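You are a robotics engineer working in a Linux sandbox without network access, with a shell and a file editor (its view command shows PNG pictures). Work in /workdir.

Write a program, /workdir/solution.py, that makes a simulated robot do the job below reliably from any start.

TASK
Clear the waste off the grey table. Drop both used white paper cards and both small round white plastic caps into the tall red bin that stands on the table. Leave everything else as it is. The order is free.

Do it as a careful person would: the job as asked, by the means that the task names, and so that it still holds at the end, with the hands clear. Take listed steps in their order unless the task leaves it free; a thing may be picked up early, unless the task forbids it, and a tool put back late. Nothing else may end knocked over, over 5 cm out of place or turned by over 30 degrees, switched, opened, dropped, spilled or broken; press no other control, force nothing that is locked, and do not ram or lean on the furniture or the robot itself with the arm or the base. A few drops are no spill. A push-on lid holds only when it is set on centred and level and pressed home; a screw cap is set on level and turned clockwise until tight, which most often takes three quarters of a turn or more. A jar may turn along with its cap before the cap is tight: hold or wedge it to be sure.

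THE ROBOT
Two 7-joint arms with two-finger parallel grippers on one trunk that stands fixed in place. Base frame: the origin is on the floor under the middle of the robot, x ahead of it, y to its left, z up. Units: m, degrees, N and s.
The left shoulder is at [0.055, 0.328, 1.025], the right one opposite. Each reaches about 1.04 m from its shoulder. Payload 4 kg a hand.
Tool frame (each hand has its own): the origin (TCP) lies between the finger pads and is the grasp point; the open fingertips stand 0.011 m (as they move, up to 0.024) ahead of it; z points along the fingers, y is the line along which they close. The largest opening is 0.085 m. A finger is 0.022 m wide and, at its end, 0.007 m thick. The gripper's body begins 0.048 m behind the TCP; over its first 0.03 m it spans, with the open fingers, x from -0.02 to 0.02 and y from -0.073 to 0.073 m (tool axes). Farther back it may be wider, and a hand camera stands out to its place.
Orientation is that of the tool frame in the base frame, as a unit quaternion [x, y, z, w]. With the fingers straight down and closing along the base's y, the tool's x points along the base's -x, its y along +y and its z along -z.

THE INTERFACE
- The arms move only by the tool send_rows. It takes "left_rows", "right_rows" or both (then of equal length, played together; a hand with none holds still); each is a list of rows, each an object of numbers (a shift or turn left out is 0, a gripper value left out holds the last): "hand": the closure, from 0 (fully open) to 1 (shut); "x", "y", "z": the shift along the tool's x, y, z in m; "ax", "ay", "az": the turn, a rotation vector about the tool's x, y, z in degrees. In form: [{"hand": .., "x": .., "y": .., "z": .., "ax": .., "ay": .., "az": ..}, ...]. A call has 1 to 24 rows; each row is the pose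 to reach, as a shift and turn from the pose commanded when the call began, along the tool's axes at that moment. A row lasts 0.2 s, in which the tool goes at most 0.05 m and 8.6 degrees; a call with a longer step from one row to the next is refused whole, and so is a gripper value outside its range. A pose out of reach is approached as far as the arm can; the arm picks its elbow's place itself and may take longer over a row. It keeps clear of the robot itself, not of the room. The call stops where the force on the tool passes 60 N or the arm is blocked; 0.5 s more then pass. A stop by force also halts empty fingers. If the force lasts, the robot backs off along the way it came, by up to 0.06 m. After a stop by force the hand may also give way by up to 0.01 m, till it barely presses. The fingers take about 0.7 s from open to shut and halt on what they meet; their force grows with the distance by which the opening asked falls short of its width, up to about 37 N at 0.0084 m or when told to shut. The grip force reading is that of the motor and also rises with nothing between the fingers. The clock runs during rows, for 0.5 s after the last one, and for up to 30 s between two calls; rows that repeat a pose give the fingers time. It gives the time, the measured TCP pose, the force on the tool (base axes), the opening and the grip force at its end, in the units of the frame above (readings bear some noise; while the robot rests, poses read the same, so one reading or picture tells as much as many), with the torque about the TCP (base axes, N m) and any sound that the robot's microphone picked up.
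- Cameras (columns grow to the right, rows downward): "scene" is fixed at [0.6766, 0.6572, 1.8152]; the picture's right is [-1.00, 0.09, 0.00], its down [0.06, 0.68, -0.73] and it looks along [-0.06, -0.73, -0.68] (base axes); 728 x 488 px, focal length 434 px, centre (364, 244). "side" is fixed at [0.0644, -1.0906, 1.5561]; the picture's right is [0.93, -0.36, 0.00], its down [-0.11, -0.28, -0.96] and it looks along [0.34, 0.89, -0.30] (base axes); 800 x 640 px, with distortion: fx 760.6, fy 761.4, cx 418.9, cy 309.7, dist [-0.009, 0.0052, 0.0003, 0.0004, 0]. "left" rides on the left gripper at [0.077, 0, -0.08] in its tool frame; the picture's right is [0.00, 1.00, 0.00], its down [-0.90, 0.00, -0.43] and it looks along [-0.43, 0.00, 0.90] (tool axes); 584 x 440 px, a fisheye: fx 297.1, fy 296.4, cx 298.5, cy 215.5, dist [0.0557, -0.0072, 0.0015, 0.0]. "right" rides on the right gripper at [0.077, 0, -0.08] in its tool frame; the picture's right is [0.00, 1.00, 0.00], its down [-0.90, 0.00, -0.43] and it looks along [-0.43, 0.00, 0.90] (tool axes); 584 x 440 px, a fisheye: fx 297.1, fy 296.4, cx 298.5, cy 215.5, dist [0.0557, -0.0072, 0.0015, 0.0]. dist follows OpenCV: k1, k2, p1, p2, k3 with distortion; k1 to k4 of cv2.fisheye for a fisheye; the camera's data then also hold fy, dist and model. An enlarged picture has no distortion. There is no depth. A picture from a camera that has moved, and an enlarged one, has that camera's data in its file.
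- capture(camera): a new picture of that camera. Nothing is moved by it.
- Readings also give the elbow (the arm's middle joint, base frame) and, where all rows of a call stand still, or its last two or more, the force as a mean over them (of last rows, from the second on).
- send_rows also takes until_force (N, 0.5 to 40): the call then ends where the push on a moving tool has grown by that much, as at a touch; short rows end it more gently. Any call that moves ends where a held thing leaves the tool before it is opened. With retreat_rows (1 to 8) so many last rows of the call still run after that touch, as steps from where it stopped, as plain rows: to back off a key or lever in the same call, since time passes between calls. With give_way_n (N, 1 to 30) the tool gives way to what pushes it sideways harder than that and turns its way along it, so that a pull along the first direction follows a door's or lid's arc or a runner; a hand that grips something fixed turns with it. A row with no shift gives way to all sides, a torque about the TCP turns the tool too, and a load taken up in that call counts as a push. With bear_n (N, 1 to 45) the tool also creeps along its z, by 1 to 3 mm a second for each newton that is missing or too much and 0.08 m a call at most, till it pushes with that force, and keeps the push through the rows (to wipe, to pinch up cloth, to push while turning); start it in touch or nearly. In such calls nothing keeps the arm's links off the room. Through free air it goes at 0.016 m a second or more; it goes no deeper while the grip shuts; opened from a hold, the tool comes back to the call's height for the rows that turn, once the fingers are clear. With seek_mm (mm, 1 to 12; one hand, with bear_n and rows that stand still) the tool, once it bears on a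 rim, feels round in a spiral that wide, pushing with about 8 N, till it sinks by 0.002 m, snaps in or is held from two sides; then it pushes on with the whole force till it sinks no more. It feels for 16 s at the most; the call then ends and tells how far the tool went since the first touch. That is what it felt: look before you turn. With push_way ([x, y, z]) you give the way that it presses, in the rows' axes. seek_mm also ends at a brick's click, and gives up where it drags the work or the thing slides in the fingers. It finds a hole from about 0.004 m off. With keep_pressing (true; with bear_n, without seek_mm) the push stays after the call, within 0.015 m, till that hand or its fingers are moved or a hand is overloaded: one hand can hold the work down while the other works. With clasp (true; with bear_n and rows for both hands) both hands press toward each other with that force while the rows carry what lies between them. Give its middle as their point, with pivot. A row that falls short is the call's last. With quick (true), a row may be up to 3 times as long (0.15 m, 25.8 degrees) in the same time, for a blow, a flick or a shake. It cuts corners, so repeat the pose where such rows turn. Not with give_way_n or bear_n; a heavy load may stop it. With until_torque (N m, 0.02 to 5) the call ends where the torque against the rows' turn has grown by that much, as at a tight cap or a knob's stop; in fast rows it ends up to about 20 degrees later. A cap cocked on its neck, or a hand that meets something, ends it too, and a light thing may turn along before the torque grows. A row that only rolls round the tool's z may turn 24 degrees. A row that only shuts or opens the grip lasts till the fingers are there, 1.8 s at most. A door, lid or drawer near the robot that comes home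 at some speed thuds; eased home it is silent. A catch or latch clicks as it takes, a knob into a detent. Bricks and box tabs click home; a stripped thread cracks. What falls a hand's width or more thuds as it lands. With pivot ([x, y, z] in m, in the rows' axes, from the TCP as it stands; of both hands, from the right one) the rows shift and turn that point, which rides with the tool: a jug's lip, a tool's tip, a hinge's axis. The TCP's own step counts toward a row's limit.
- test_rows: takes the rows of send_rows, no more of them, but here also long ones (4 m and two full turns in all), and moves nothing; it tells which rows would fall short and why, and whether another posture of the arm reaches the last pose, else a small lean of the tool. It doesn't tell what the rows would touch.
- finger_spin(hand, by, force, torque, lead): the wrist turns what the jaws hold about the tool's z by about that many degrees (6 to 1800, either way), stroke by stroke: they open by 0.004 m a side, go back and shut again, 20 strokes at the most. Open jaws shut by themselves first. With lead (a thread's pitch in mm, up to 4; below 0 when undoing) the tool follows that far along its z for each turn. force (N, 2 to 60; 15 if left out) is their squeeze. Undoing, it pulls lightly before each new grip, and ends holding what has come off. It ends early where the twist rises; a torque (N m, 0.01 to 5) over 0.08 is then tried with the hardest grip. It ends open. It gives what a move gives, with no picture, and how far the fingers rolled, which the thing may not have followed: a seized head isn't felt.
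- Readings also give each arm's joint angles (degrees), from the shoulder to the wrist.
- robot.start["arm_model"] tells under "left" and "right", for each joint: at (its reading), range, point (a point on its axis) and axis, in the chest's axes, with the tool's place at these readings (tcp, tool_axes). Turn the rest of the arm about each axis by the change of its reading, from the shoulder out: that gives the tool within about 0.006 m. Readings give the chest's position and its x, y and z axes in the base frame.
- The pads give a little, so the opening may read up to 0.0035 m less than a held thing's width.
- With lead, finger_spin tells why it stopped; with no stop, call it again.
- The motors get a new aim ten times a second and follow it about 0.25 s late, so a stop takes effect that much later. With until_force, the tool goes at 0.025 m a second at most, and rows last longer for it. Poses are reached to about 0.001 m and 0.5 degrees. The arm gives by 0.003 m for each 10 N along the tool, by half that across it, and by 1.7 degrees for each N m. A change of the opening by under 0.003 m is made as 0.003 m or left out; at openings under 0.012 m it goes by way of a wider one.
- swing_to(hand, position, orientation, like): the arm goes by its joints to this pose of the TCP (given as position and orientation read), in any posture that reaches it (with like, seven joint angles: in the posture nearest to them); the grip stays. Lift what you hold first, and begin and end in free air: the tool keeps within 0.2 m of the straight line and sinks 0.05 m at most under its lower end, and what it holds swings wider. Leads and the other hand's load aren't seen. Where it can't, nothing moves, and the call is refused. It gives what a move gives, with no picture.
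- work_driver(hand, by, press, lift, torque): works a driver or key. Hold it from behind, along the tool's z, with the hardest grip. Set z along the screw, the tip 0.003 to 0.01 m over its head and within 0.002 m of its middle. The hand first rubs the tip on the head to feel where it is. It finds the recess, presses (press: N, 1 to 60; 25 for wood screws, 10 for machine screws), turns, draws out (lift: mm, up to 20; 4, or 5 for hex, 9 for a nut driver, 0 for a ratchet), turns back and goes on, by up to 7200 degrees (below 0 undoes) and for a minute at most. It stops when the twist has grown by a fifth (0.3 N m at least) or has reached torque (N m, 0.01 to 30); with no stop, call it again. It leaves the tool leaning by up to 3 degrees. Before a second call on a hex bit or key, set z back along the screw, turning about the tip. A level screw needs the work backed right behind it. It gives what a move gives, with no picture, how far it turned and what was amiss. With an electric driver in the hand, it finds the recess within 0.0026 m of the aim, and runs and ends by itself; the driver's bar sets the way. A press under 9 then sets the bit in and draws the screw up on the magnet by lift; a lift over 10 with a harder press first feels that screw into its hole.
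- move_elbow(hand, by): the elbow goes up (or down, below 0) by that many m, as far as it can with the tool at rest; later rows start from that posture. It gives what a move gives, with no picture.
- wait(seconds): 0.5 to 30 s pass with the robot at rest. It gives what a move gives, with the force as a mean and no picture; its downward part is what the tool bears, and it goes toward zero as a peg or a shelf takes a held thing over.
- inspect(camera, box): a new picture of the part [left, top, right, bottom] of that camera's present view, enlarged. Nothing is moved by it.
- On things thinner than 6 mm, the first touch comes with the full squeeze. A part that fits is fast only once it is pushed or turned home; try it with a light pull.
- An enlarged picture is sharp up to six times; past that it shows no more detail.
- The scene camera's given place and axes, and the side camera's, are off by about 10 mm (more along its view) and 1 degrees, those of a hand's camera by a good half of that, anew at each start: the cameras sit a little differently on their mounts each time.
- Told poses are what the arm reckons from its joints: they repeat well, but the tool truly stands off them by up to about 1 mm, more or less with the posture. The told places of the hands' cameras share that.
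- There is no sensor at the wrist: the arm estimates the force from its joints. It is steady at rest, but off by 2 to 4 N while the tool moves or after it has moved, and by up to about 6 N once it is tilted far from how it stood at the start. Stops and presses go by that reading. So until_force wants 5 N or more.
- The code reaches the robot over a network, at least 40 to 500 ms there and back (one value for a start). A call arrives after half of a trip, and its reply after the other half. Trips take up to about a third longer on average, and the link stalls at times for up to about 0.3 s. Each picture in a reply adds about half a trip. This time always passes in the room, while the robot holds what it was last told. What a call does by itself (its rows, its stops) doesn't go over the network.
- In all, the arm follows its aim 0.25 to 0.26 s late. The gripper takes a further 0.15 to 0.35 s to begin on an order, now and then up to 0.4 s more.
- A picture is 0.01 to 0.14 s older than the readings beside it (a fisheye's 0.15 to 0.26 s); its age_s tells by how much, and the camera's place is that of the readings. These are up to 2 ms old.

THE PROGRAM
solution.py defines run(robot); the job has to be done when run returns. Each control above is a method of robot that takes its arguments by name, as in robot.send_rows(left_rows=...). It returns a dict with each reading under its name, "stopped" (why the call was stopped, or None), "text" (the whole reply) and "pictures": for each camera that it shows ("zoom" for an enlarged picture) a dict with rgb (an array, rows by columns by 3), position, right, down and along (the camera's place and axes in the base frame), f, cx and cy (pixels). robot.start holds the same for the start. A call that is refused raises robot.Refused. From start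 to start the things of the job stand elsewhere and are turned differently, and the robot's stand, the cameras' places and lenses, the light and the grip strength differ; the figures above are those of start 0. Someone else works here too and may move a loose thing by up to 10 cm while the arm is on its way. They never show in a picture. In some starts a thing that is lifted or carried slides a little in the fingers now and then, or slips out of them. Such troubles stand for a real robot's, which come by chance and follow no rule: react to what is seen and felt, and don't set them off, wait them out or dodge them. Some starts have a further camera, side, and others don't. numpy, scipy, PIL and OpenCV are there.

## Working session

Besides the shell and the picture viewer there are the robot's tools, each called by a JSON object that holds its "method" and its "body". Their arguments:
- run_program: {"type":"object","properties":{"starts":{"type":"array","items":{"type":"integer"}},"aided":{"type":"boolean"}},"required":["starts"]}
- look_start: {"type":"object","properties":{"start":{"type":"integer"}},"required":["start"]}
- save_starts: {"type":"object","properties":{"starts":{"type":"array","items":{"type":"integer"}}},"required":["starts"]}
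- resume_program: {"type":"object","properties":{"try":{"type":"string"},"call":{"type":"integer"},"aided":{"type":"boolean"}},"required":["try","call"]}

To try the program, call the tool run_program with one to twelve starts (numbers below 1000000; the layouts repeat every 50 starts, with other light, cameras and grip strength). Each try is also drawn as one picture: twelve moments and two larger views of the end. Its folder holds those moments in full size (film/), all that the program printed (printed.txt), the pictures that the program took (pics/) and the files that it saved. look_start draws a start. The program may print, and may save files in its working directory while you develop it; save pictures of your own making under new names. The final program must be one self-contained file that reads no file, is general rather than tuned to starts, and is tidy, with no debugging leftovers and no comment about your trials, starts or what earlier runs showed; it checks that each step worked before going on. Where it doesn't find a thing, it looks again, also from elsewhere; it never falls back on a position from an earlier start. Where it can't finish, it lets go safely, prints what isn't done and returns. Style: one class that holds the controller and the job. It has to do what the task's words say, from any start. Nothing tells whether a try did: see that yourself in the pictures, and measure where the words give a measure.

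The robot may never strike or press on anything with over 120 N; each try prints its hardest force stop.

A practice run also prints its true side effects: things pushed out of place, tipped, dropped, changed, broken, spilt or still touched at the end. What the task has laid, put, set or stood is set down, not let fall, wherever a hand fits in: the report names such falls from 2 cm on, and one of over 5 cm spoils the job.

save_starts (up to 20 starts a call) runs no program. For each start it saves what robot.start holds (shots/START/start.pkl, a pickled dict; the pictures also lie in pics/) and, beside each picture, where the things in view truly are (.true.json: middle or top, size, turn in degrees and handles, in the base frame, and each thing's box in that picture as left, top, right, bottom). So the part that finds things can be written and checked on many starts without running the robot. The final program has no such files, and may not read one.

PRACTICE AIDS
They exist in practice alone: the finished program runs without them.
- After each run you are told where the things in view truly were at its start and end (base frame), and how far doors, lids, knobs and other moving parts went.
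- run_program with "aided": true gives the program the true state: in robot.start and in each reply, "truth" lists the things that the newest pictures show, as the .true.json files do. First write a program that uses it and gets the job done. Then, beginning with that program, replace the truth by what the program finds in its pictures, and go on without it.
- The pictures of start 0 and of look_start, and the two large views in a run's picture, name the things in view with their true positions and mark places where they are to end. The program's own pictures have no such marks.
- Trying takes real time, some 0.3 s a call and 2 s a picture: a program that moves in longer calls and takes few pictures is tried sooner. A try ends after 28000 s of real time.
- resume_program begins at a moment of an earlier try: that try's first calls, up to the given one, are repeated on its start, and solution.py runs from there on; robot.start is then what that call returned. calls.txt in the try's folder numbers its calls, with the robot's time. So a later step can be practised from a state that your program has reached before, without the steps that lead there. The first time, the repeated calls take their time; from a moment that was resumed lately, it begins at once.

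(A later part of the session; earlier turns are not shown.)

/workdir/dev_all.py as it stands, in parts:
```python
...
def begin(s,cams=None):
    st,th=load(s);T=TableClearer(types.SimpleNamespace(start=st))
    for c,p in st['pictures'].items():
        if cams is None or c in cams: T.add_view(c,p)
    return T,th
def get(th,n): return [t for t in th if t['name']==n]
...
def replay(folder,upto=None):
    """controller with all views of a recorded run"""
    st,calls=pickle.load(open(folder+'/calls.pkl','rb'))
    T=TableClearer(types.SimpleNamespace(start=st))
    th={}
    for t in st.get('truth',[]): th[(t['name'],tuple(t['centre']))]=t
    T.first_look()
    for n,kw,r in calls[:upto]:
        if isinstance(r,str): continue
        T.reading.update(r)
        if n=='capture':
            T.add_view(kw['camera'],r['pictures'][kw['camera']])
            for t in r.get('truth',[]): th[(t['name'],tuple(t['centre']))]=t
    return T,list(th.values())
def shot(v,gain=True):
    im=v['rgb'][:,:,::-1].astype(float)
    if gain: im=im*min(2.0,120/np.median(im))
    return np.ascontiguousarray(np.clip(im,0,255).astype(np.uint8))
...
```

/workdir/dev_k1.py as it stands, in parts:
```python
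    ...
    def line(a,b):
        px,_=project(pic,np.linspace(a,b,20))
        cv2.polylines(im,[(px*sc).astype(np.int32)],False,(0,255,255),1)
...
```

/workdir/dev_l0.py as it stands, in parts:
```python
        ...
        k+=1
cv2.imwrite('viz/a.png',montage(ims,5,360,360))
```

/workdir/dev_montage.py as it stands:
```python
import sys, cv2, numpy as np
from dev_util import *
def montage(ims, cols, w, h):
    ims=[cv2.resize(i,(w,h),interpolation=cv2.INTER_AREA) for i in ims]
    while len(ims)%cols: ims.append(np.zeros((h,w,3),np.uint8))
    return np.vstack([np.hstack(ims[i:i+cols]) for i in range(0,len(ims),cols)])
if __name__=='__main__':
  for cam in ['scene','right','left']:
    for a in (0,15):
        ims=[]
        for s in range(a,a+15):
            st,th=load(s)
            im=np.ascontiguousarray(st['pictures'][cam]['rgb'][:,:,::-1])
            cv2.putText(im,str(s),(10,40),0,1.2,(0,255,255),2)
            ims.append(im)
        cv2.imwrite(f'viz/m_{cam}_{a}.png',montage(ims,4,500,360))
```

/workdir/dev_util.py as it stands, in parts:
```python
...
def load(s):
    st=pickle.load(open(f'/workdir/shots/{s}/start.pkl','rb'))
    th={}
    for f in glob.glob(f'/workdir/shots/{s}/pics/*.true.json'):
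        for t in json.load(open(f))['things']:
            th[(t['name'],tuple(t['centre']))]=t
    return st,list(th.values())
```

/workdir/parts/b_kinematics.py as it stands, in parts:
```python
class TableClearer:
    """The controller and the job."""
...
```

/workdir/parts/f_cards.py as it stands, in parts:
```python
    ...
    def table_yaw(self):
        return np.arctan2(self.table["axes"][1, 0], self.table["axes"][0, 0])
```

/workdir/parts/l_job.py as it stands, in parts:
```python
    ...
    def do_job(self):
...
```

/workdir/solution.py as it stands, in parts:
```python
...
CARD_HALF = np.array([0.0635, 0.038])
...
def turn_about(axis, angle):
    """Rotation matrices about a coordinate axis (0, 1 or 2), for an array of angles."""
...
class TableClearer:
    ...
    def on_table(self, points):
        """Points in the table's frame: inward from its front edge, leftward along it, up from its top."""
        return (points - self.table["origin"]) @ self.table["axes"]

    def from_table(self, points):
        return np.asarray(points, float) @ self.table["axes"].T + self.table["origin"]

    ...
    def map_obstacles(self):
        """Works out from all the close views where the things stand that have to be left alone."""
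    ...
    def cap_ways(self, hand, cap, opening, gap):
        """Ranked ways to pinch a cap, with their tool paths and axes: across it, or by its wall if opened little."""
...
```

{"method": "run_program", "body": {"starts": [0,1,2,4,6,7]}}

```text
start 0: the program ran to its end; ended at 364 s after 199 calls; force stops 0; side effects: none; picture: runs/009_start0/film.png
truly, at the start (base frame, m): blanking cap middle [0.522, -0.073, 0.85], turned 92.0 degrees; scrap bin middle [0.752, -0.04, 1.05], turned -85.0 degrees; blanking cap middle [0.477, -0.185, 0.85], turned 50.0 degrees; route card middle [0.46, 0.197, 0.841], turned 31.0 degrees; route card middle [0.532, 0.067, 0.841], turned 87.0 degrees; rubber stamp middle [0.479, 0.32, 0.879], turned -90.0 degrees; measuring jug middle [0.55, -0.38, 0.912], turned 20.0 degrees; bottle cap middle [0.72, -0.25, 1.023], turned -90.0 degrees; ink pad middle [0.629, 0.3, 0.848], turned -180.0 degrees; gear oil bottle middle [0.72, -0.25, 0.934], turned -90.0 degrees; scrap tin middle [0.55, -0.62, 0.865], turned 180.0 degrees
truly, at the end (base frame, m): blanking cap middle [0.81, 0.0, 0.854], turned -98.0 degrees; scrap bin middle [0.752, -0.04, 1.05], turned -85.0 degrees; blanking cap middle [0.767, -0.015, 0.854], turned -97.0 degrees; route card middle [0.706, -0.044, 0.859], turned -4.0 degrees; route card middle [0.784, -0.097, 0.849], turned -152.0 degrees
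0.004   0.0053]
     things=[('card', [0.53, 0.064], 2.0), ('cap', [0.519, -0.075], 2.0), ('cap', [0.474, -0.187], 2.0), ('card', [0.459, 0.194], 2.0)]
feel_table call=35 t=87 cpu=1.5  -> None z=0.8400+-0.0005 yaw=-0.24 u0=0.3991 bin=[ 0.751 -0.043] 5.8 dbg=[2.3 0.8 3.6 0.7] cones=[[0.719, -0.254], [0.535, -0.388]] mount=[-0.0093 -0.0005  0.0035 -0.007  -0.0045  0.0055]
     things=[('card', [0.53, 0.065], 2.0), ('cap', [0.52, -0.075], 2.0), ('cap', [0.474, -0.187], 2.0), ('card', [0.459, 0.195], 2.0)]
seen_again call=39 t=95 cpu=0.2 [[0.079, -0.184]] -> True 
seen_again call=42 t=97 cpu=0.1 [[0.079, -0.184]] -> True 
take_cap call=45 t=104 cpu=2.2 [[0.079, -0.184]] -> True 
bin_load call=57 t=119 cpu=0.8  -> True 
seen_again call=63 t=132 cpu=0.2 [[0.123, -0.072]] -> True 
seen_again call=66 t=135 cpu=0.2 [[0.124, -0.071]] -> True 
take_cap call=69 t=140 cpu=3.0 [[0.124, -0.071]] -> True 
bin_load call=81 t=157 cpu=0.8  -> True 
seen_again call=87 t=171 cpu=0.1 [[0.059, 0.199]] -> True 
seen_again call=93 t=180 cpu=0.1 [[0.034, 0.198]] -> True 
drag_card call=93 t=180 cpu=3.4 [[0.034, 0.198]] -> True 
take_card call=106 t=201 cpu=4.9 [[0.043, 0.198]] -> True 
bin_load call=118 t=220 cpu=1.3  -> True 
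seen_again call=124 t=231 cpu=0.1 [[0.134, 0.07]] -> False 
drag_card call=124 t=231 cpu=2.2 [[0.134, 0.07]] -> False 
take_card call=124 t=231 cpu=2.2 [[0.134, 0.07]] -> False 
search call=128 t=237 cpu=0.7  -> None 
seen_again call=132 t=245 cpu=0.1 [[0.134, 0.068]] -> False 
drag_card call=132 t=245 cpu=1.9 [[0.134, 0.068]] -> False 
take_card call=132 t=245 cpu=1.9 [[0.134, 0.068]] -> False 
search call=137 t=253 cpu=0.8  -> None 
seen_again call=142 t=263 cpu=0.1 [[0.134, 0.068]] -> False 
drag_card call=142 t=263 cpu=2.0 [[0.134, 0.068]] -> False 
take_card call=142 t=263 cpu=2.0 [[0.134, 0.068]] -> False 
search call=147 t=272 cpu=0.9  -> None 
seen_again call=152 t=284 cpu=0.1 [[0.133, 0.067]] -> False 
drag_card call=152 t=284 cpu=2.1 [[0.133, 0.067]] -> False 
take_card call=152 t=284 cpu=2.1 [[0.133, 0.067]] -> False 
search call=156 t=289 cpu=0.9  -> None 
seen_again call=161 t=304 cpu=0.2 [[0.134, 0.069]] -> True 
seen_again call=167 t=314 cpu=0.1 [[0.034, 0.071]] -> True 
drag_card call=167 t=314 cpu=2.1 [[0.034, 0.071]] -> True 
take_card call=178 t=331 cpu=2.6 [[0.034, 0.071]] -> True 
  [swing_to] REFUSED it found no way there; nothing moved
bin_load call=195 t=354 cpu=2.2  -> True 
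rest call=199 t=364 cpu=0.3  -> True 
{'cap': 2, 'card': 2}

start 1: the program ran to its end; ended at 288 s after 149 calls; force stops 0; side effects: none; picture: runs/009_start1/film.png
truly, at the start (base frame, m): blanking cap middle [0.545, -0.151, 0.85], turned 119.0 degrees; scrap bin middle [0.761, 0.007, 1.05], turned -92.0 degrees; blanking cap middle [0.854, -0.23, 0.85], turned -24.0 degrees; route card middle [0.496, 0.156, 0.841], turned 2.0 degrees; route card middle [0.531, -0.01, 0.841], turned -86.0 degrees; measuring jug middle [0.6, -0.38, 0.912], turned 20.0 degrees; rubber stamp middle [0.561, 0.32, 0.879], turned -90.0 degrees; bottle cap middle [0.77, -0.25, 1.023], turned -90.0 degrees; ink pad middle [0.711, 0.3, 0.848], turned -180.0 degrees
truly, at the end (base frame, m): blanking cap middle [0.702, -0.018, 0.854], turned -23.0 degrees; scrap bin middle [0.761, 0.007, 1.05], turned -92.0 degrees; blanking cap middle [0.854, -0.23, 0.85], turned -24.0 degrees; route card middle [0.734, -0.052, 0.856], turned 31.0 degrees; route card middle [0.848, 0.042, 0.845], turned 86.0 degrees
rest call=1 t=7 cpu=0.0  -> True 
survey call=28 t=65 cpu=9.3  -> None z=0.8433+-0.0026 yaw=0.00 u0=0.4499 bin=[0.761 0.004] -1.9 dbg=[4.8 1.3 2.9 0.6] cones=[[0.768, -0.253], [0.585, -0.385]] mount=[-0.0061 -0.0006  0.0063 -0.0053 -0.0002 -0.0078]
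     things=[('card', [0.531, -0.012], 2.0), ('card', [0.496, 0.154], 2.0), ('cap', [0.543, -0.152], 2.0)]
feel_table call=33 t=82 cpu=3.8  -> None z=0.8393+-0.0005 yaw=-0.01 u0=0.4503 bin=[0.761 0.004] -1.8 dbg=[4.7 1.3 2.8 0.7] cones=[[0.768, -0.253], [0.585, -0.388]] mount=[-0.0071 -0.0002  0.0082 -0.0041  0.003  -0.0076]
     things=[('card', [0.531, -0.011], 2.0), ('card', [0.496, 0.155], 2.0), ('cap', [0.544, -0.153], 2.0)]
search call=38 t=94 cpu=0.8  -> None 
seen_again call=43 t=107 cpu=0.2 [[0.094, -0.15]] -> True 
seen_again call=46 t=110 cpu=0.1 [[0.093, -0.15]] -> True 
take_cap call=49 t=116 cpu=2.5 [[0.093, -0.15]] -> True 
bin_load call=66 t=140 cpu=1.3  -> True 
take_cap call=66 t=140 cpu=0.4 [[0.401, -0.229]] -> None 
seen_again call=71 t=151 cpu=0.1 [[0.046, 0.156]] -> True 
seen_again call=78 t=160 cpu=0.2 [[0.03, 0.157]] -> True 
drag_card call=78 t=160 cpu=3.5 [[0.03, 0.157]] -> True 
take_card call=92 t=185 cpu=4.3 [[0.03, 0.157]] -> True 
bin_load call=104 t=205 cpu=1.5  -> True 
seen_again call=111 t=221 cpu=0.2 [[0.082, -0.009]] -> True 
seen_again call=117 t=231 cpu=0.1 [[0.025, -0.01]] -> True 
drag_card call=117 t=231 cpu=1.6 [[0.025, -0.01]] -> True 
take_card call=129 t=253 cpu=2.1 [[0.025, -0.01]] -> True 
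bin_load call=146 t=277 cpu=1.4  -> True 
take_cap call=146 t=277 cpu=0.4 [[0.401, -0.229]] -> None 
take_cap call=146 t=277 cpu=0.4 [[0.401, -0.229]] -> None 
take_cap call=146 t=277 cpu=0.4 [[0.401, -0.229]] -> None 
take_cap call=146 t=277 cpu=0.4 [[0.401, -0.229]] -> None 
take_cap call=146 t=277 cpu=0.4 [[0.401, -0.229]] -> None 
take_cap call=146 t=277 cpu=0.4 [[0.401, -0.229]] -> None 
take_cap call=146 t=277 cpu=0.4 [[0.401, -0.229]] -> None 
take_cap call=146 t=277 cpu=0.4 [[0.401, -0.229]] -> None 
take_cap call=146 t=277 cpu=0.4 [[0.401, -0.229]] -> None 
take_cap call=146 t=277 cpu=0.4 [[0.401, -0.229]] -> None 
rest call=149 t=288 cpu=0.2  -> True 
{'cap': 1, 'card': 2}

start 2: the program ran to its end; ended at 301 s after 154 calls; force stops 0; side effects: none; picture: runs/009_start2/film.png
truly, at the start (base frame, m): blanking cap middle [0.426, -0.142, 0.85], turned 138.0 degrees; scrap bin middle [0.799, -0.102, 1.05], turned 86.0 degrees; blanking cap middle [0.484, -0.289, 0.85], turned 10.0 degrees; route card middle [0.448, 0.137, 0.841], turned 121.0 degrees; route card middle [0.572, -0.271, 0.841], turned -94.0 degrees; measuring jug middle [0.55, -0.48, 0.912], turned 20.0 degrees; rubber stamp middle [0.55, 0.258, 0.879], turned -90.0 degrees; bottle cap middle [0.72, -0.35, 1.023], turned -90.0 degrees; gear oil bottle middle [0.72, -0.35, 0.934], turned -90.0 degrees; ink pad middle [0.7, 0.238, 0.848], turned -180.0 degrees
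truly, at the end (base frame, m): blanking cap middle [0.849, -0.152, 0.854], turned 46.0 degrees; scrap bin middle [0.799, -0.102, 1.05], turned 86.0 degrees; blanking cap middle [0.883, -0.135, 0.864], turned -38.0 degrees; route card middle [0.852, -0.076, 0.845], turned -159.0 degrees; route card middle [0.84, -0.081, 0.848], turned 27.0 degrees
rest call=1 t=7 cpu=0.0  -> True 
survey call=24 t=66 cpu=10.4  -> None z=0.8408+-0.0019 yaw=0.14 u0=0.4001 bin=[ 0.807 -0.113] -7.7 dbg=[6.4 0.5 3.5 1.2] cones=[[0.719, -0.35], [0.536, -0.483]] mount=[ 0.0015  0.0063 -0.0015  0.0045  0.0046 -0.0009]
     things=[('card', [0.571, -0.27], 2.0), ('card', [0.447, 0.138], 2.0), ('cap', [0.483, -0.288], 2.0), ('cap', [0.425, -0.141], 1.7), ('card', [0.76, -0.905], 0.1)]
feel_table call=29 t=79 cpu=2.1  -> None z=0.8393+-0.0005 yaw=0.14 u0=0.4004 bin=[ 0.807 -0.112] -7.4 dbg=[6.4 0.5 3.5 1.2] cones=[[0.719, -0.35], [0.537, -0.485]] mount=[ 0.0014  0.0063 -0.0001  0.0041  0.0043 -0.0009]
     things=[('card', [0.572, -0.27], 2.0), ('card', [0.448, 0.137], 2.0), ('cap', [0.484, -0.288], 2.0), ('cap', [0.426, -0.142], 1.7), ('card', [0.76, -0.906], 0.1)]
seen_again call=33 t=88 cpu=0.2 [[0.025, -0.142]] -> True 
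seen_again call=36 t=91 cpu=0.2 [[0.025, -0.142]] -> True 
take_cap call=39 t=98 cpu=2.6 [[0.025, -0.142]] -> True 
bin_load call=51 t=112 cpu=0.8  -> True 
seen_again call=56 t=122 cpu=0.2 [[0.083, -0.29]] -> True 
seen_again call=59 t=125 cpu=0.1 [[0.083, -0.29]] -> True 
take_cap call=62 t=132 cpu=2.4 [[0.083, -0.29]] -> True 
bin_load call=74 t=146 cpu=0.7  -> True 
seen_again call=79 t=159 cpu=0.2 [[0.047, 0.136]] -> True 
seen_again call=86 t=169 cpu=0.1 [[0.023, 0.135]] -> True 
drag_card call=86 t=169 cpu=5.3 [[0.023, 0.135]] -> True 
take_card call=99 t=197 cpu=8.0 [[0.023, 0.135]] -> True 
bin_load call=111 t=218 cpu=1.1  -> True 
seen_again call=120 t=242 cpu=0.1 [[0.171, -0.271]] -> True 
seen_again call=127 t=255 cpu=0.1 [[0.037, -0.27]] -> True 
drag_card call=127 t=255 cpu=3.1 [[0.037, -0.27]] -> True 
take_card call=139 t=274 cpu=3.5 [[0.037, -0.27]] -> True 
bin_load call=151 t=292 cpu=0.9  -> True 
rest call=154 t=301 cpu=0.1  -> True 
{'cap': 2, 'card': 2}

start 4: the program ran to its end; ended at 320 s after 158 calls; force stops 0; side effects: none; picture: runs/009_start4/film.png
truly, at the start (base frame, m): blanking cap middle [0.231, -0.644, 0.85], turned 134.0 degrees; scrap bin middle [0.556, -0.697, 1.05], turned 44.0 degrees; blanking cap middle [0.31, -0.733, 0.85], turned -121.0 degrees; route card middle [0.449, -0.375, 0.841], turned -104.0 degrees; route card middle [0.327, -0.518, 0.841], turned -144.0 degrees; measuring jug middle [0.156, -0.764, 0.912], turned -25.0 degrees; bottle cap middle [0.368, -0.792, 1.023], turned -135.0 degrees; gear oil bottle middle [0.368, -0.792, 0.934], turned -135.0 degrees; rusty washer middle [0.005, -0.928, 0.845], turned 135.0 degrees; scrap tin middle [-0.014, -0.933, 0.865], turned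 135.0 degrees; rusty washer middle [-0.028, -0.919, 0.845], turned 135.0 degrees
truly, at the end (base frame, m): blanking cap middle [0.66, -0.736, 0.854], turned 15.0 degrees; scrap bin middle [0.556, -0.697, 1.05], turned 44.0 degrees; blanking cap middle [0.428, -0.708, 0.854], turned -22.0 degrees; route card middle [0.532, -0.74, 0.845], turned -73.0 degrees; route card middle [0.53, -0.703, 0.848], turned -172.0 degrees; measuring jug middle [0.156, -0.764, 0.912], turned -25.0 degrees; bottle cap middle [0.368, -0.792, 1.023], turned -135.0 degrees; gear oil bottle middle [0.368, -0.792, 0.934], turned -135.0 degrees; rusty washer middle [0.005, -0.928, 0.845], turned 135.0 degrees; scrap tin middle [-0.014, -0.933, 0.865], turned 135.0 degrees; rusty washer middle [-0.028, -0.919, 0.845], turned 135.0 degrees
rest call=1 t=7 cpu=0.0  -> True 
survey call=32 t=82 cpu=12.8  -> None z=0.8405+-0.0026 yaw=-45.13 u0=0.5012 bin=[ 0.555 -0.699] 42.1 dbg=[3.  0.8 3.7 0.9] cones=[[0.366, -0.792], [0.141, -0.757]] mount=[-0.0073 -0.0025  0.0021 -0.0039 -0.0017  0.0031]
     things=[('card', [0.325, -0.518], 2.0), ('cap', [0.308, -0.733], 2.0), ('cap', [0.23, -0.645], 2.0), ('card', [0.447, -0.376], 2.0)]
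feel_table call=36 t=94 cpu=2.1  -> None z=0.8392+-0.0005 yaw=-45.15 u0=0.5013 bin=[ 0.555 -0.698] 42.0 dbg=[2.9 0.8 3.7 0.9] cones=[[0.366, -0.792], [0.141, -0.757]] mount=[-0.007  -0.0024  0.0033 -0.0038 -0.0024  0.0035]
     things=[('card', [0.325, -0.518], 2.0), ('cap', [0.308, -0.734], 2.0), ('cap', [0.23, -0.646], 2.0), ('card', [0.448, -0.376], 2.0)]
seen_again call=43 t=109 cpu=0.2 [[0.119, -0.292]] -> True 
seen_again call=46 t=112 cpu=0.1 [[0.119, -0.292]] -> True 
take_cap call=49 t=120 cpu=3.4 [[0.119, -0.292]] -> True 
bin_load call=61 t=136 cpu=0.8  -> True 
seen_again call=68 t=154 cpu=0.2 [[0.235, -0.298]] -> True 
seen_again call=71 t=158 cpu=0.2 [[0.235, -0.298]] -> True 
take_cap call=74 t=164 cpu=1.2 [[0.235, -0.298]] -> True 
bin_load call=86 t=187 cpu=0.7  -> True 
seen_again call=92 t=201 cpu=0.2 [[0.082, 0.051]] -> True 
seen_again call=98 t=211 cpu=0.1 [[0.028, 0.05]] -> True 
drag_card call=98 t=211 cpu=3.8 [[0.028, 0.05]] -> True 
take_card call=109 t=231 cpu=4.2 [[0.028, 0.05]] -> True 
bin_load call=121 t=253 cpu=1.3  -> True 
seen_again call=127 t=265 cpu=0.1 [[0.096, -0.136]] -> True 
seen_again call=133 t=276 cpu=0.1 [[0.024, -0.109]] -> True 
drag_card call=133 t=276 cpu=3.1 [[0.024, -0.109]] -> True 
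take_card call=144 t=295 cpu=3.4 [[0.024, -0.109]] -> True 
bin_load call=156 t=315 cpu=0.8  -> True 
rest call=158 t=320 cpu=0.1  -> True 
{'cap': 2, 'card': 2}

start 6: the program ran to its end; ended at 353 s after 160 calls; force stops 0; side effects: none; picture: runs/009_start6/film.png
truly, at the start (base frame, m): blanking cap middle [0.586, -0.263, 0.85], turned 62.0 degrees; scrap bin middle [0.775, -0.033, 1.05], turned 80.0 degrees; blanking cap middle [0.783, -0.388, 0.85], turned -165.0 degrees; route card middle [0.522, 0.15, 0.841], turned -94.0 degrees; route card middle [0.508, -0.033, 0.841], turned 92.0 degrees; measuring jug middle [0.6, -0.43, 0.912], turned 20.0 degrees; rubber stamp middle [0.569, 0.27, 0.879], turned -90.0 degrees; bottle cap middle [0.77, -0.3, 1.023], turned -90.0 degrees
truly, at the end (base frame, m): blanking cap middle [0.849, 0.036, 0.864], turned -33.0 degrees; scrap bin middle [0.775, -0.033, 1.05], turned 80.0 degrees; blanking cap middle [0.87, -0.004, 0.854], turned -145.0 degrees; route card middle [0.829, -0.036, 0.859], turned 16.0 degrees; route card middle [0.753, -0.081, 0.845], turned 96.0 degrees
rest call=1 t=7 cpu=0.0  -> True 
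survey call=27 t=85 cpu=9.3  -> None z=0.8393+-0.0032 yaw=-0.01 u0=0.4516 bin=[ 0.778 -0.034] -10.4 dbg=[3.3 0.7 3.4 0.9] cones=[[0.77, -0.3], [0.587, -0.435]] mount=[ 0.0046 -0.001  -0.0028  0.0146 -0.0028 -0.0008]
     things=[('card', [0.508, -0.032], 2.0), ('card', [0.522, 0.151], 2.0), ('cap', [0.587, -0.263], 2.0), ('cap', [0.783, -0.387], 2.0)]
feel_table call=32 t=101 cpu=1.7  -> None z=0.8397+-0.0005 yaw=-0.01 u0=0.4515 bin=[ 0.778 -0.035] -10.6 dbg=[3.3 0.7 3.4 0.9] cones=[[0.769, -0.3], [0.586, -0.435]] mount=[ 0.0047 -0.0011 -0.0031  0.0144 -0.003  -0.001 ]
     things=[('card', [0.508, -0.032], 2.0), ('card', [0.522, 0.151], 2.0), ('cap', [0.586, -0.263], 2.0), ('cap', [0.783, -0.387], 2.0)]
seen_again call=37 t=111 cpu=0.1 [[0.134, -0.262]] -> True 
seen_again call=40 t=115 cpu=0.1 [[0.134, -0.262]] -> True 
take_cap call=43 t=123 cpu=2.4 [[0.134, -0.262]] -> True 
bin_load call=55 t=141 cpu=0.7  -> True 
seen_again call=62 t=158 cpu=0.2 [[0.33, -0.387]] -> True 
seen_again call=65 t=162 cpu=0.2 [[0.33, -0.387]] -> True 
take_cap call=68 t=170 cpu=0.8 [[0.33, -0.387]] -> True 
bin_load call=80 t=190 cpu=0.8  -> True 
seen_again call=86 t=206 cpu=0.2 [[0.056, -0.032]] -> True 
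seen_again call=93 t=219 cpu=0.2 [[0.022, -0.032]] -> True 
drag_card call=93 t=219 cpu=2.1 [[0.022, -0.032]] -> True 
take_card call=104 t=241 cpu=2.6 [[0.022, -0.032]] -> True 
bin_load call=116 t=262 cpu=1.1  -> True 
seen_again call=122 t=279 cpu=0.2 [[0.07, 0.152]] -> True 
seen_again call=129 t=292 cpu=0.1 [[0.023, 0.152]] -> True 
drag_card call=129 t=292 cpu=2.4 [[0.023, 0.152]] -> True 
take_card call=141 t=316 cpu=2.8 [[0.023, 0.152]] -> True 
bin_load call=157 t=344 cpu=1.7  -> True 
rest call=160 t=353 cpu=0.3  -> True 
{'cap': 2, 'card': 2}

start 7: the program ran to its end; ended at 301 s after 163 calls; force stops 0; side effects: none; picture: runs/009_start7/film.png
truly, at the start (base frame, m): blanking cap middle [0.547, -0.153, 0.85], turned 178.0 degrees; scrap bin middle [0.832, 0.08, 1.05], turned -87.0 degrees; blanking cap middle [0.806, -0.14, 0.85], turned 4.0 degrees; route card middle [0.559, 0.152, 0.841], turned -125.0 degrees; route card middle [0.607, 0.005, 0.841], turned 77.0 degrees; measuring jug middle [0.6, -0.43, 0.912], turned 20.0 degrees; rubber stamp middle [0.6, 0.361, 0.879], turned -90.0 degrees; bottle cap middle [0.77, -0.3, 1.023], turned -90.0 degrees
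truly, at the end (base frame, m): blanking cap middle [0.919, 0.049, 0.854], turned -71.0 degrees; scrap bin middle [0.832, 0.08, 1.05], turned -87.0 degrees; blanking cap middle [0.926, 0.111, 0.863], turned 119.0 degrees; route card middle [0.879, 0.051, 0.86], turned -9.0 degrees; route card middle [0.855, -0.008, 0.857], turned -178.0 degrees
rest call=1 t=6 cpu=0.0  -> True 
survey call=26 t=69 cpu=7.6  -> None z=0.8403+-0.0033 yaw=-0.19 u0=0.4510 bin=[0.835 0.083] 3.2 dbg=[5.4 1.  2.1 0.6] cones=[[0.771, -0.301], [0.585, -0.436]] mount=[ 0.0004  0.0024 -0.0009  0.0062  0.0084  0.0022]
     things=[('card', [0.559, 0.153], 2.0), ('card', [0.607, 0.006], 2.0), ('cap', [0.547, -0.151], 2.0), ('cap', [0.805, -0.14], 1.8)]
feel_table call=31 t=83 cpu=1.4  -> None z=0.8389+-0.0005 yaw=-0.17 u0=0.4511 bin=[0.835 0.082] 3.0 dbg=[5.4 1.1 2.1 0.6] cones=[[0.771, -0.302], [0.585, -0.436]] mount=[ 0.0002  0.0022 -0.0001  0.0062  0.0088  0.0019]
     things=[('card', [0.559, 0.153], 2.0), ('card', [0.607, 0.006], 2.0), ('cap', [0.547, -0.151], 2.0), ('cap', [0.805, -0.14], 1.8)]
seen_again call=35 t=91 cpu=0.2 [[0.097, -0.153]] -> True 
seen_again call=38 t=94 cpu=0.1 [[0.097, -0.153]] -> False 
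take_cap call=39 t=95 cpu=2.1 [[0.097, -0.153]] -> False 
seen_again call=43 t=100 cpu=0.2 [[0.155, -0.161]] -> True 
seen_again call=46 t=103 cpu=0.1 [[0.155, -0.161]] -> True 
take_cap call=49 t=110 cpu=2.1 [[0.155, -0.161]] -> True 
bin_load call=61 t=124 cpu=0.5  -> True 
seen_again call=66 t=133 cpu=0.2 [[0.356, -0.14]] -> True 
seen_again call=69 t=136 cpu=0.2 [[0.356, -0.14]] -> True 
take_cap call=72 t=143 cpu=1.9 [[0.356, -0.14]] -> True 
bin_load call=84 t=157 cpu=0.6  -> True 
seen_again call=90 t=172 cpu=0.2 [[0.108, 0.152]] -> True 
seen_again call=97 t=184 cpu=0.2 [[0.032, 0.156]] -> True 
drag_card call=97 t=184 cpu=4.2 [[0.032, 0.156]] -> True 
take_card call=110 t=208 cpu=4.7 [[0.032, 0.156]] -> True 
bin_load call=122 t=227 cpu=0.7  -> True 
seen_again call=129 t=242 cpu=0.1 [[0.156, 0.005]] -> True 
seen_again call=136 t=254 cpu=0.1 [[0.032, 0.008]] -> True 
drag_card call=136 t=254 cpu=1.5 [[0.032, 0.008]] -> True 
take_card call=148 t=277 cpu=1.9 [[0.032, 0.008]] -> True 
bin_load call=160 t=294 cpu=0.5  -> True 
rest call=163 t=301 cpu=0.1  -> True 
{'cap': 2, 'card': 2}
```

```bash
cd /workdir && cat > dev_wrap.py <<'E'

# ---- development wrapper: logs calls, keeps pictures
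import pickle as _pk, time as _time
_LINES=[]
def _say(line,loud=False):
    _LINES.append(line)
    if loud: print(line[:200])
class _Log:
    def __init__(s,robot):
        s.r=robot; s.start=robot.start; s.Refused=robot.Refused; s.calls=[]
    def __getattr__(s,name):
        def f(**kw):
            try: rep=getattr(s.r,name)(**kw)
            except s.Refused as e:
                _say('  [%d %s] REFUSED %s'%(len(s.calls)+1,name,str(e)[:100]),True); s.calls.append((name,kw,'refused:'+str(e))); raise
            s.calls.append((name,kw,rep))
            h=kw.get('hand') or ('left' if 'left_rows' in kw else 'right')
            if h+'_position' in rep:
                stop=rep.get('stopped') or ''; op=rep[h+'_opening']
                loud=bool(rep.get('heard')) and not 0.05<op<0.065 or bool(stop) and 'as much as was asked' not in stop and not('left the tool' in stop and op>0.035 and rep[h+'_position'][2]<0.93)
                _say('  [%d %s] t=%.0f p=%s F=%s op=%.4f %s %s'%(len(s.calls),name,rep['time'],np.round(rep[h+'_position'],3).tolist(),rep[h+'_contact_force'],op,rep.get('heard') or '',stop[:90]),loud)
            return rep
        return f
    def save(s): _pk.dump((s.start,s.calls),open('calls.pkl','wb')); open('trace.txt','w').write('\n'.join(_LINES)+'\n')
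def _trace(cls,names):
    for n in names:
        def wrapit(f,n=n):
            def g(self,*a,**k):
                t=_time.process_time(); r=f(self,*a,**k)
                d=[np.round(x['at'][:2],3).tolist() for x in a if isinstance(x,dict) and 'at' in x]
                extra=''; things=[(x['kind'],x['at'][:2].round(3).tolist(),round(float(x['belief']),1)) for x in self.things]
                if n=='search': extra=str(things)
                if n in('survey','feel_table'):
                    extra='z=%.4f yaw=%.2f u0=%.4f bin=%s %.1f tall=%s mount=%s\n     things=%s'%(self.table['origin'][2],np.degrees(self.table_yaw()),self.table['origin']@self.table['axes'][:,0],self.bin['foot'][:2].round(3),np.degrees(self.bin['yaw']),[c[0][:2].round(3).tolist() for c in self.tall_things],self.mounts['right'].round(4),things)
                _say('%s call=%d t=%.0f cpu=%.1f %s -> %s %s'%(n,len(self.robot.calls),self.reading['time'],_time.process_time()-t,d or '',r,extra),n=='search' or n in('take_cap','take_card','bin_load') and not r)
                return r
            return g
        setattr(cls,n,wrapit(getattr(cls,n)))
E
cat > dev_run.py <<'E'
_trace(TableClearer,[n for n in 'survey feel_table take_cap take_card drag_card seen_again bin_load search rest'.split() if hasattr(TableClearer,n)])
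def run(robot):
    robot=_Log(robot)
    try: TableClearer(robot).do_job()
    finally: robot.save()
E
cat > dev_v.py <<'E'
# montage of the captures at the given call numbers (or all)
from dev_all import *
import sys
st,calls=pickle.load(open(sys.argv[1]+'/calls.pkl','rb'))
ims=[]; want=[int(i) for i in sys.argv[2:]]
for k,(n,kw,r) in enumerate(calls):
    if n=='capture' and not isinstance(r,str) and (not want or k+1 in want):
        im=shot(r['pictures'][kw['camera']]); cv2.putText(im,'%d'%(k+1),(5,25),0,0.8,(0,255,255),2); ims.append(im)
n=len(ims); cols=3 if n<=9 else (4 if n<=16 else 6); w=min(500,1600//cols)
cv2.imwrite('viz/a.png',montage(ims,cols,w,w*440//584))
E
python dev_v.py runs/009_start0 124 132 142 152 161 128
```

```text
(no output)
```

View /workdir/viz/a.png

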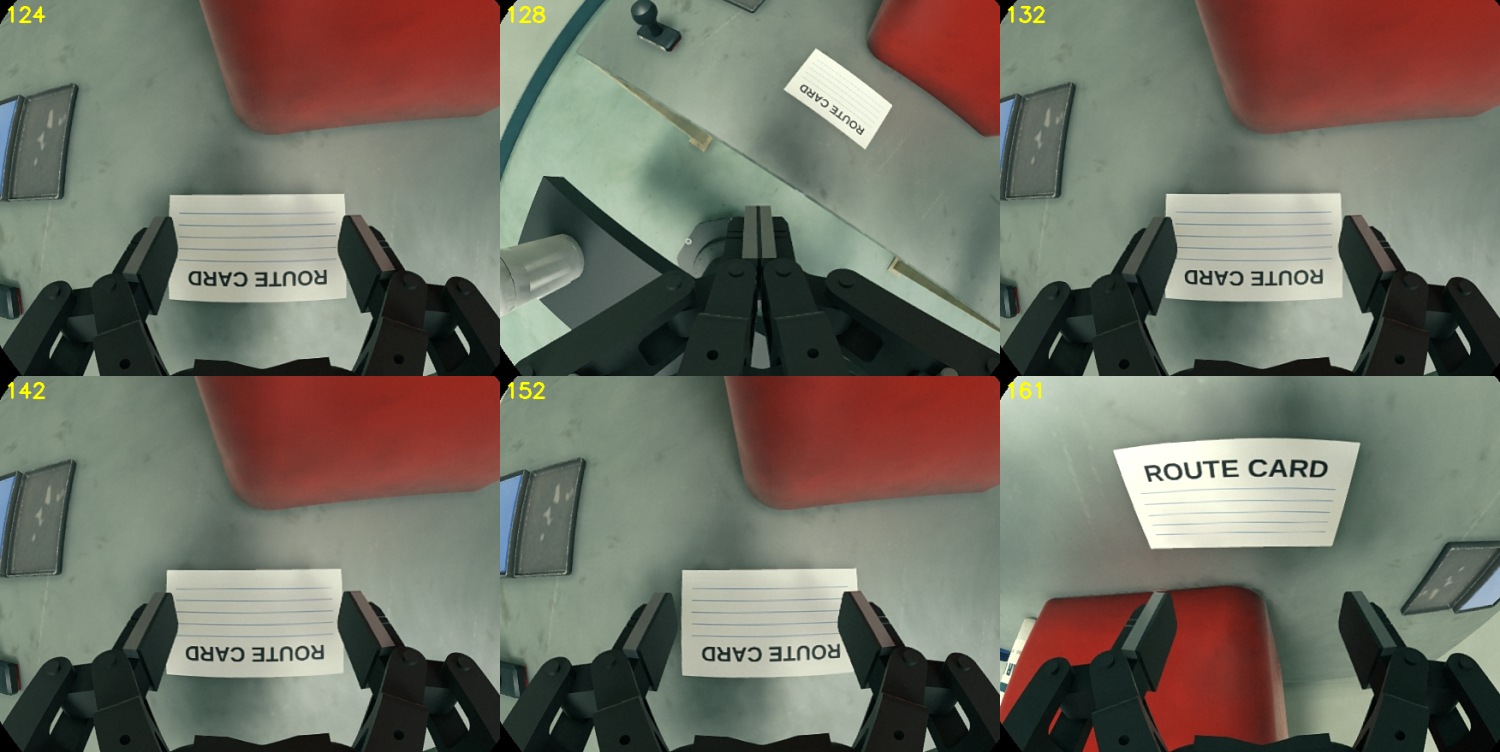

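```bash
cd /workdir && cat >> dev_all.py <<'E'
class Stop(Exception): pass
class Tape:
    """plays a recorded run's replies back, whatever is asked"""
    class Refused(Exception): pass
    def __init__(s,folder,upto):
        s.start,s.calls=pickle.load(open(folder+'/calls.pkl','rb')); s.i=0; s.upto=upto
    def __getattr__(s,name):
        def f(**kw):
            if s.i>=min(s.upto,len(s.calls)): raise Stop()
            n,k,r=s.calls[s.i]; s.i+=1
            if n!=name: raise Stop('diverged at %d: %s vs %s'%(s.i,n,name))
            if isinstance(r,str): raise Tape.Refused(r)
            return r
        return f
def rerun(folder,upto):
    """the run's own controller as it was just before call upto+1, moved into the present class"""
    ns={}; src=open(folder+'/solution.py').read().split('# ---- development wrapper')[0]; exec(src,ns)
    O=ns['TableClearer'](Tape(folder,upto))
    try: O.do_job()
    except Stop as e:
        if e.args: print(e)
    T=TableClearer(types.SimpleNamespace(start=O.robot.start)); T.__dict__.update({k:v for k,v in O.__dict__.items() if k!='robot'})
    return T
def plot(T,extra=()):
    """top view of the obstacle map"""
    im=np.full((700,1400,3),255,np.uint8); px=lambda p:[(int(700-1000*(q[1]-np.mean(T.table['ends']))),int(650-1000*q[0])) for q in T.on_table(np.reshape(p,(-1,3)))]
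    a,b=px(T.from_table([[0,T.table['ends'][0],0],[0.6,T.table['ends'][1],0]])); cv2.rectangle(im,a,b,(0,0,0))
    for p,z in zip(px(T.fixed_points),T.fixed_points[:,2]): cv2.circle(im,p,2,(int(np.clip(255-3000*(z-0.84),0,255)),0,int(np.clip(3000*(z-0.84),0,255))),-1)
    for c,h,r in T.tall_things: cv2.circle(im,px(c)[0],int(1000*max(r)),(0,150,0),2)
    for h in (0.15,0.122): cv2.polylines(im,[np.array(px(T.bin['foot']+np.array([[h,h,0],[h,-h,0],[-h,-h,0],[-h,h,0]])@turn_about(2,T.bin['yaw']).T))],True,(0,0,255),2)
    for t in T.things:
        if t['kind']=='cap': cv2.circle(im,px(t['at'])[0],22,(200,100,0),2)
        else: cv2.polylines(im,[np.array(px(t['at']+np.array([[1,1,0],[1,-1,0],[-1,-1,0],[-1,1,0]])*[*CARD_HALF,0]@turn_about(2,t['yaw']).T))],True,(200,100,0),2)
    cv2.imwrite('viz/a.png',cv2.resize(im,None,fx=0.75,fy=0.75,interpolation=cv2.INTER_AREA))
E
cat > dev_t.py <<'E'
from dev_all import *
T=rerun('runs/009_start1',66); T.loads['right']=[]
cap=[t for t in T.things if t['kind']=='cap'][0]; print(cap['at'],[c[0] for c in T.tall_things]); plot(T)
def test():
    print([len(T.cap_ways('right',cap,o,g)[0]) for o,g in ((0.066,0.015),(0.056,0.008),(0.016,0.01),(0.016,0.004))])
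test(); T.map_obstacles(); test(); T.fixed_points=T.fixed_points[:1]; test()
E
python dev_t.py
```

```text
[ 0.8516 -0.2307  0.8393] [array([ 0.7682, -0.2529,  0.8393]), array([ 0.5852, -0.3878,  0.8393])]
[0, 0, 0, 0]
[0, 0, 182, 340]
[0, 0, 212, 382]
```

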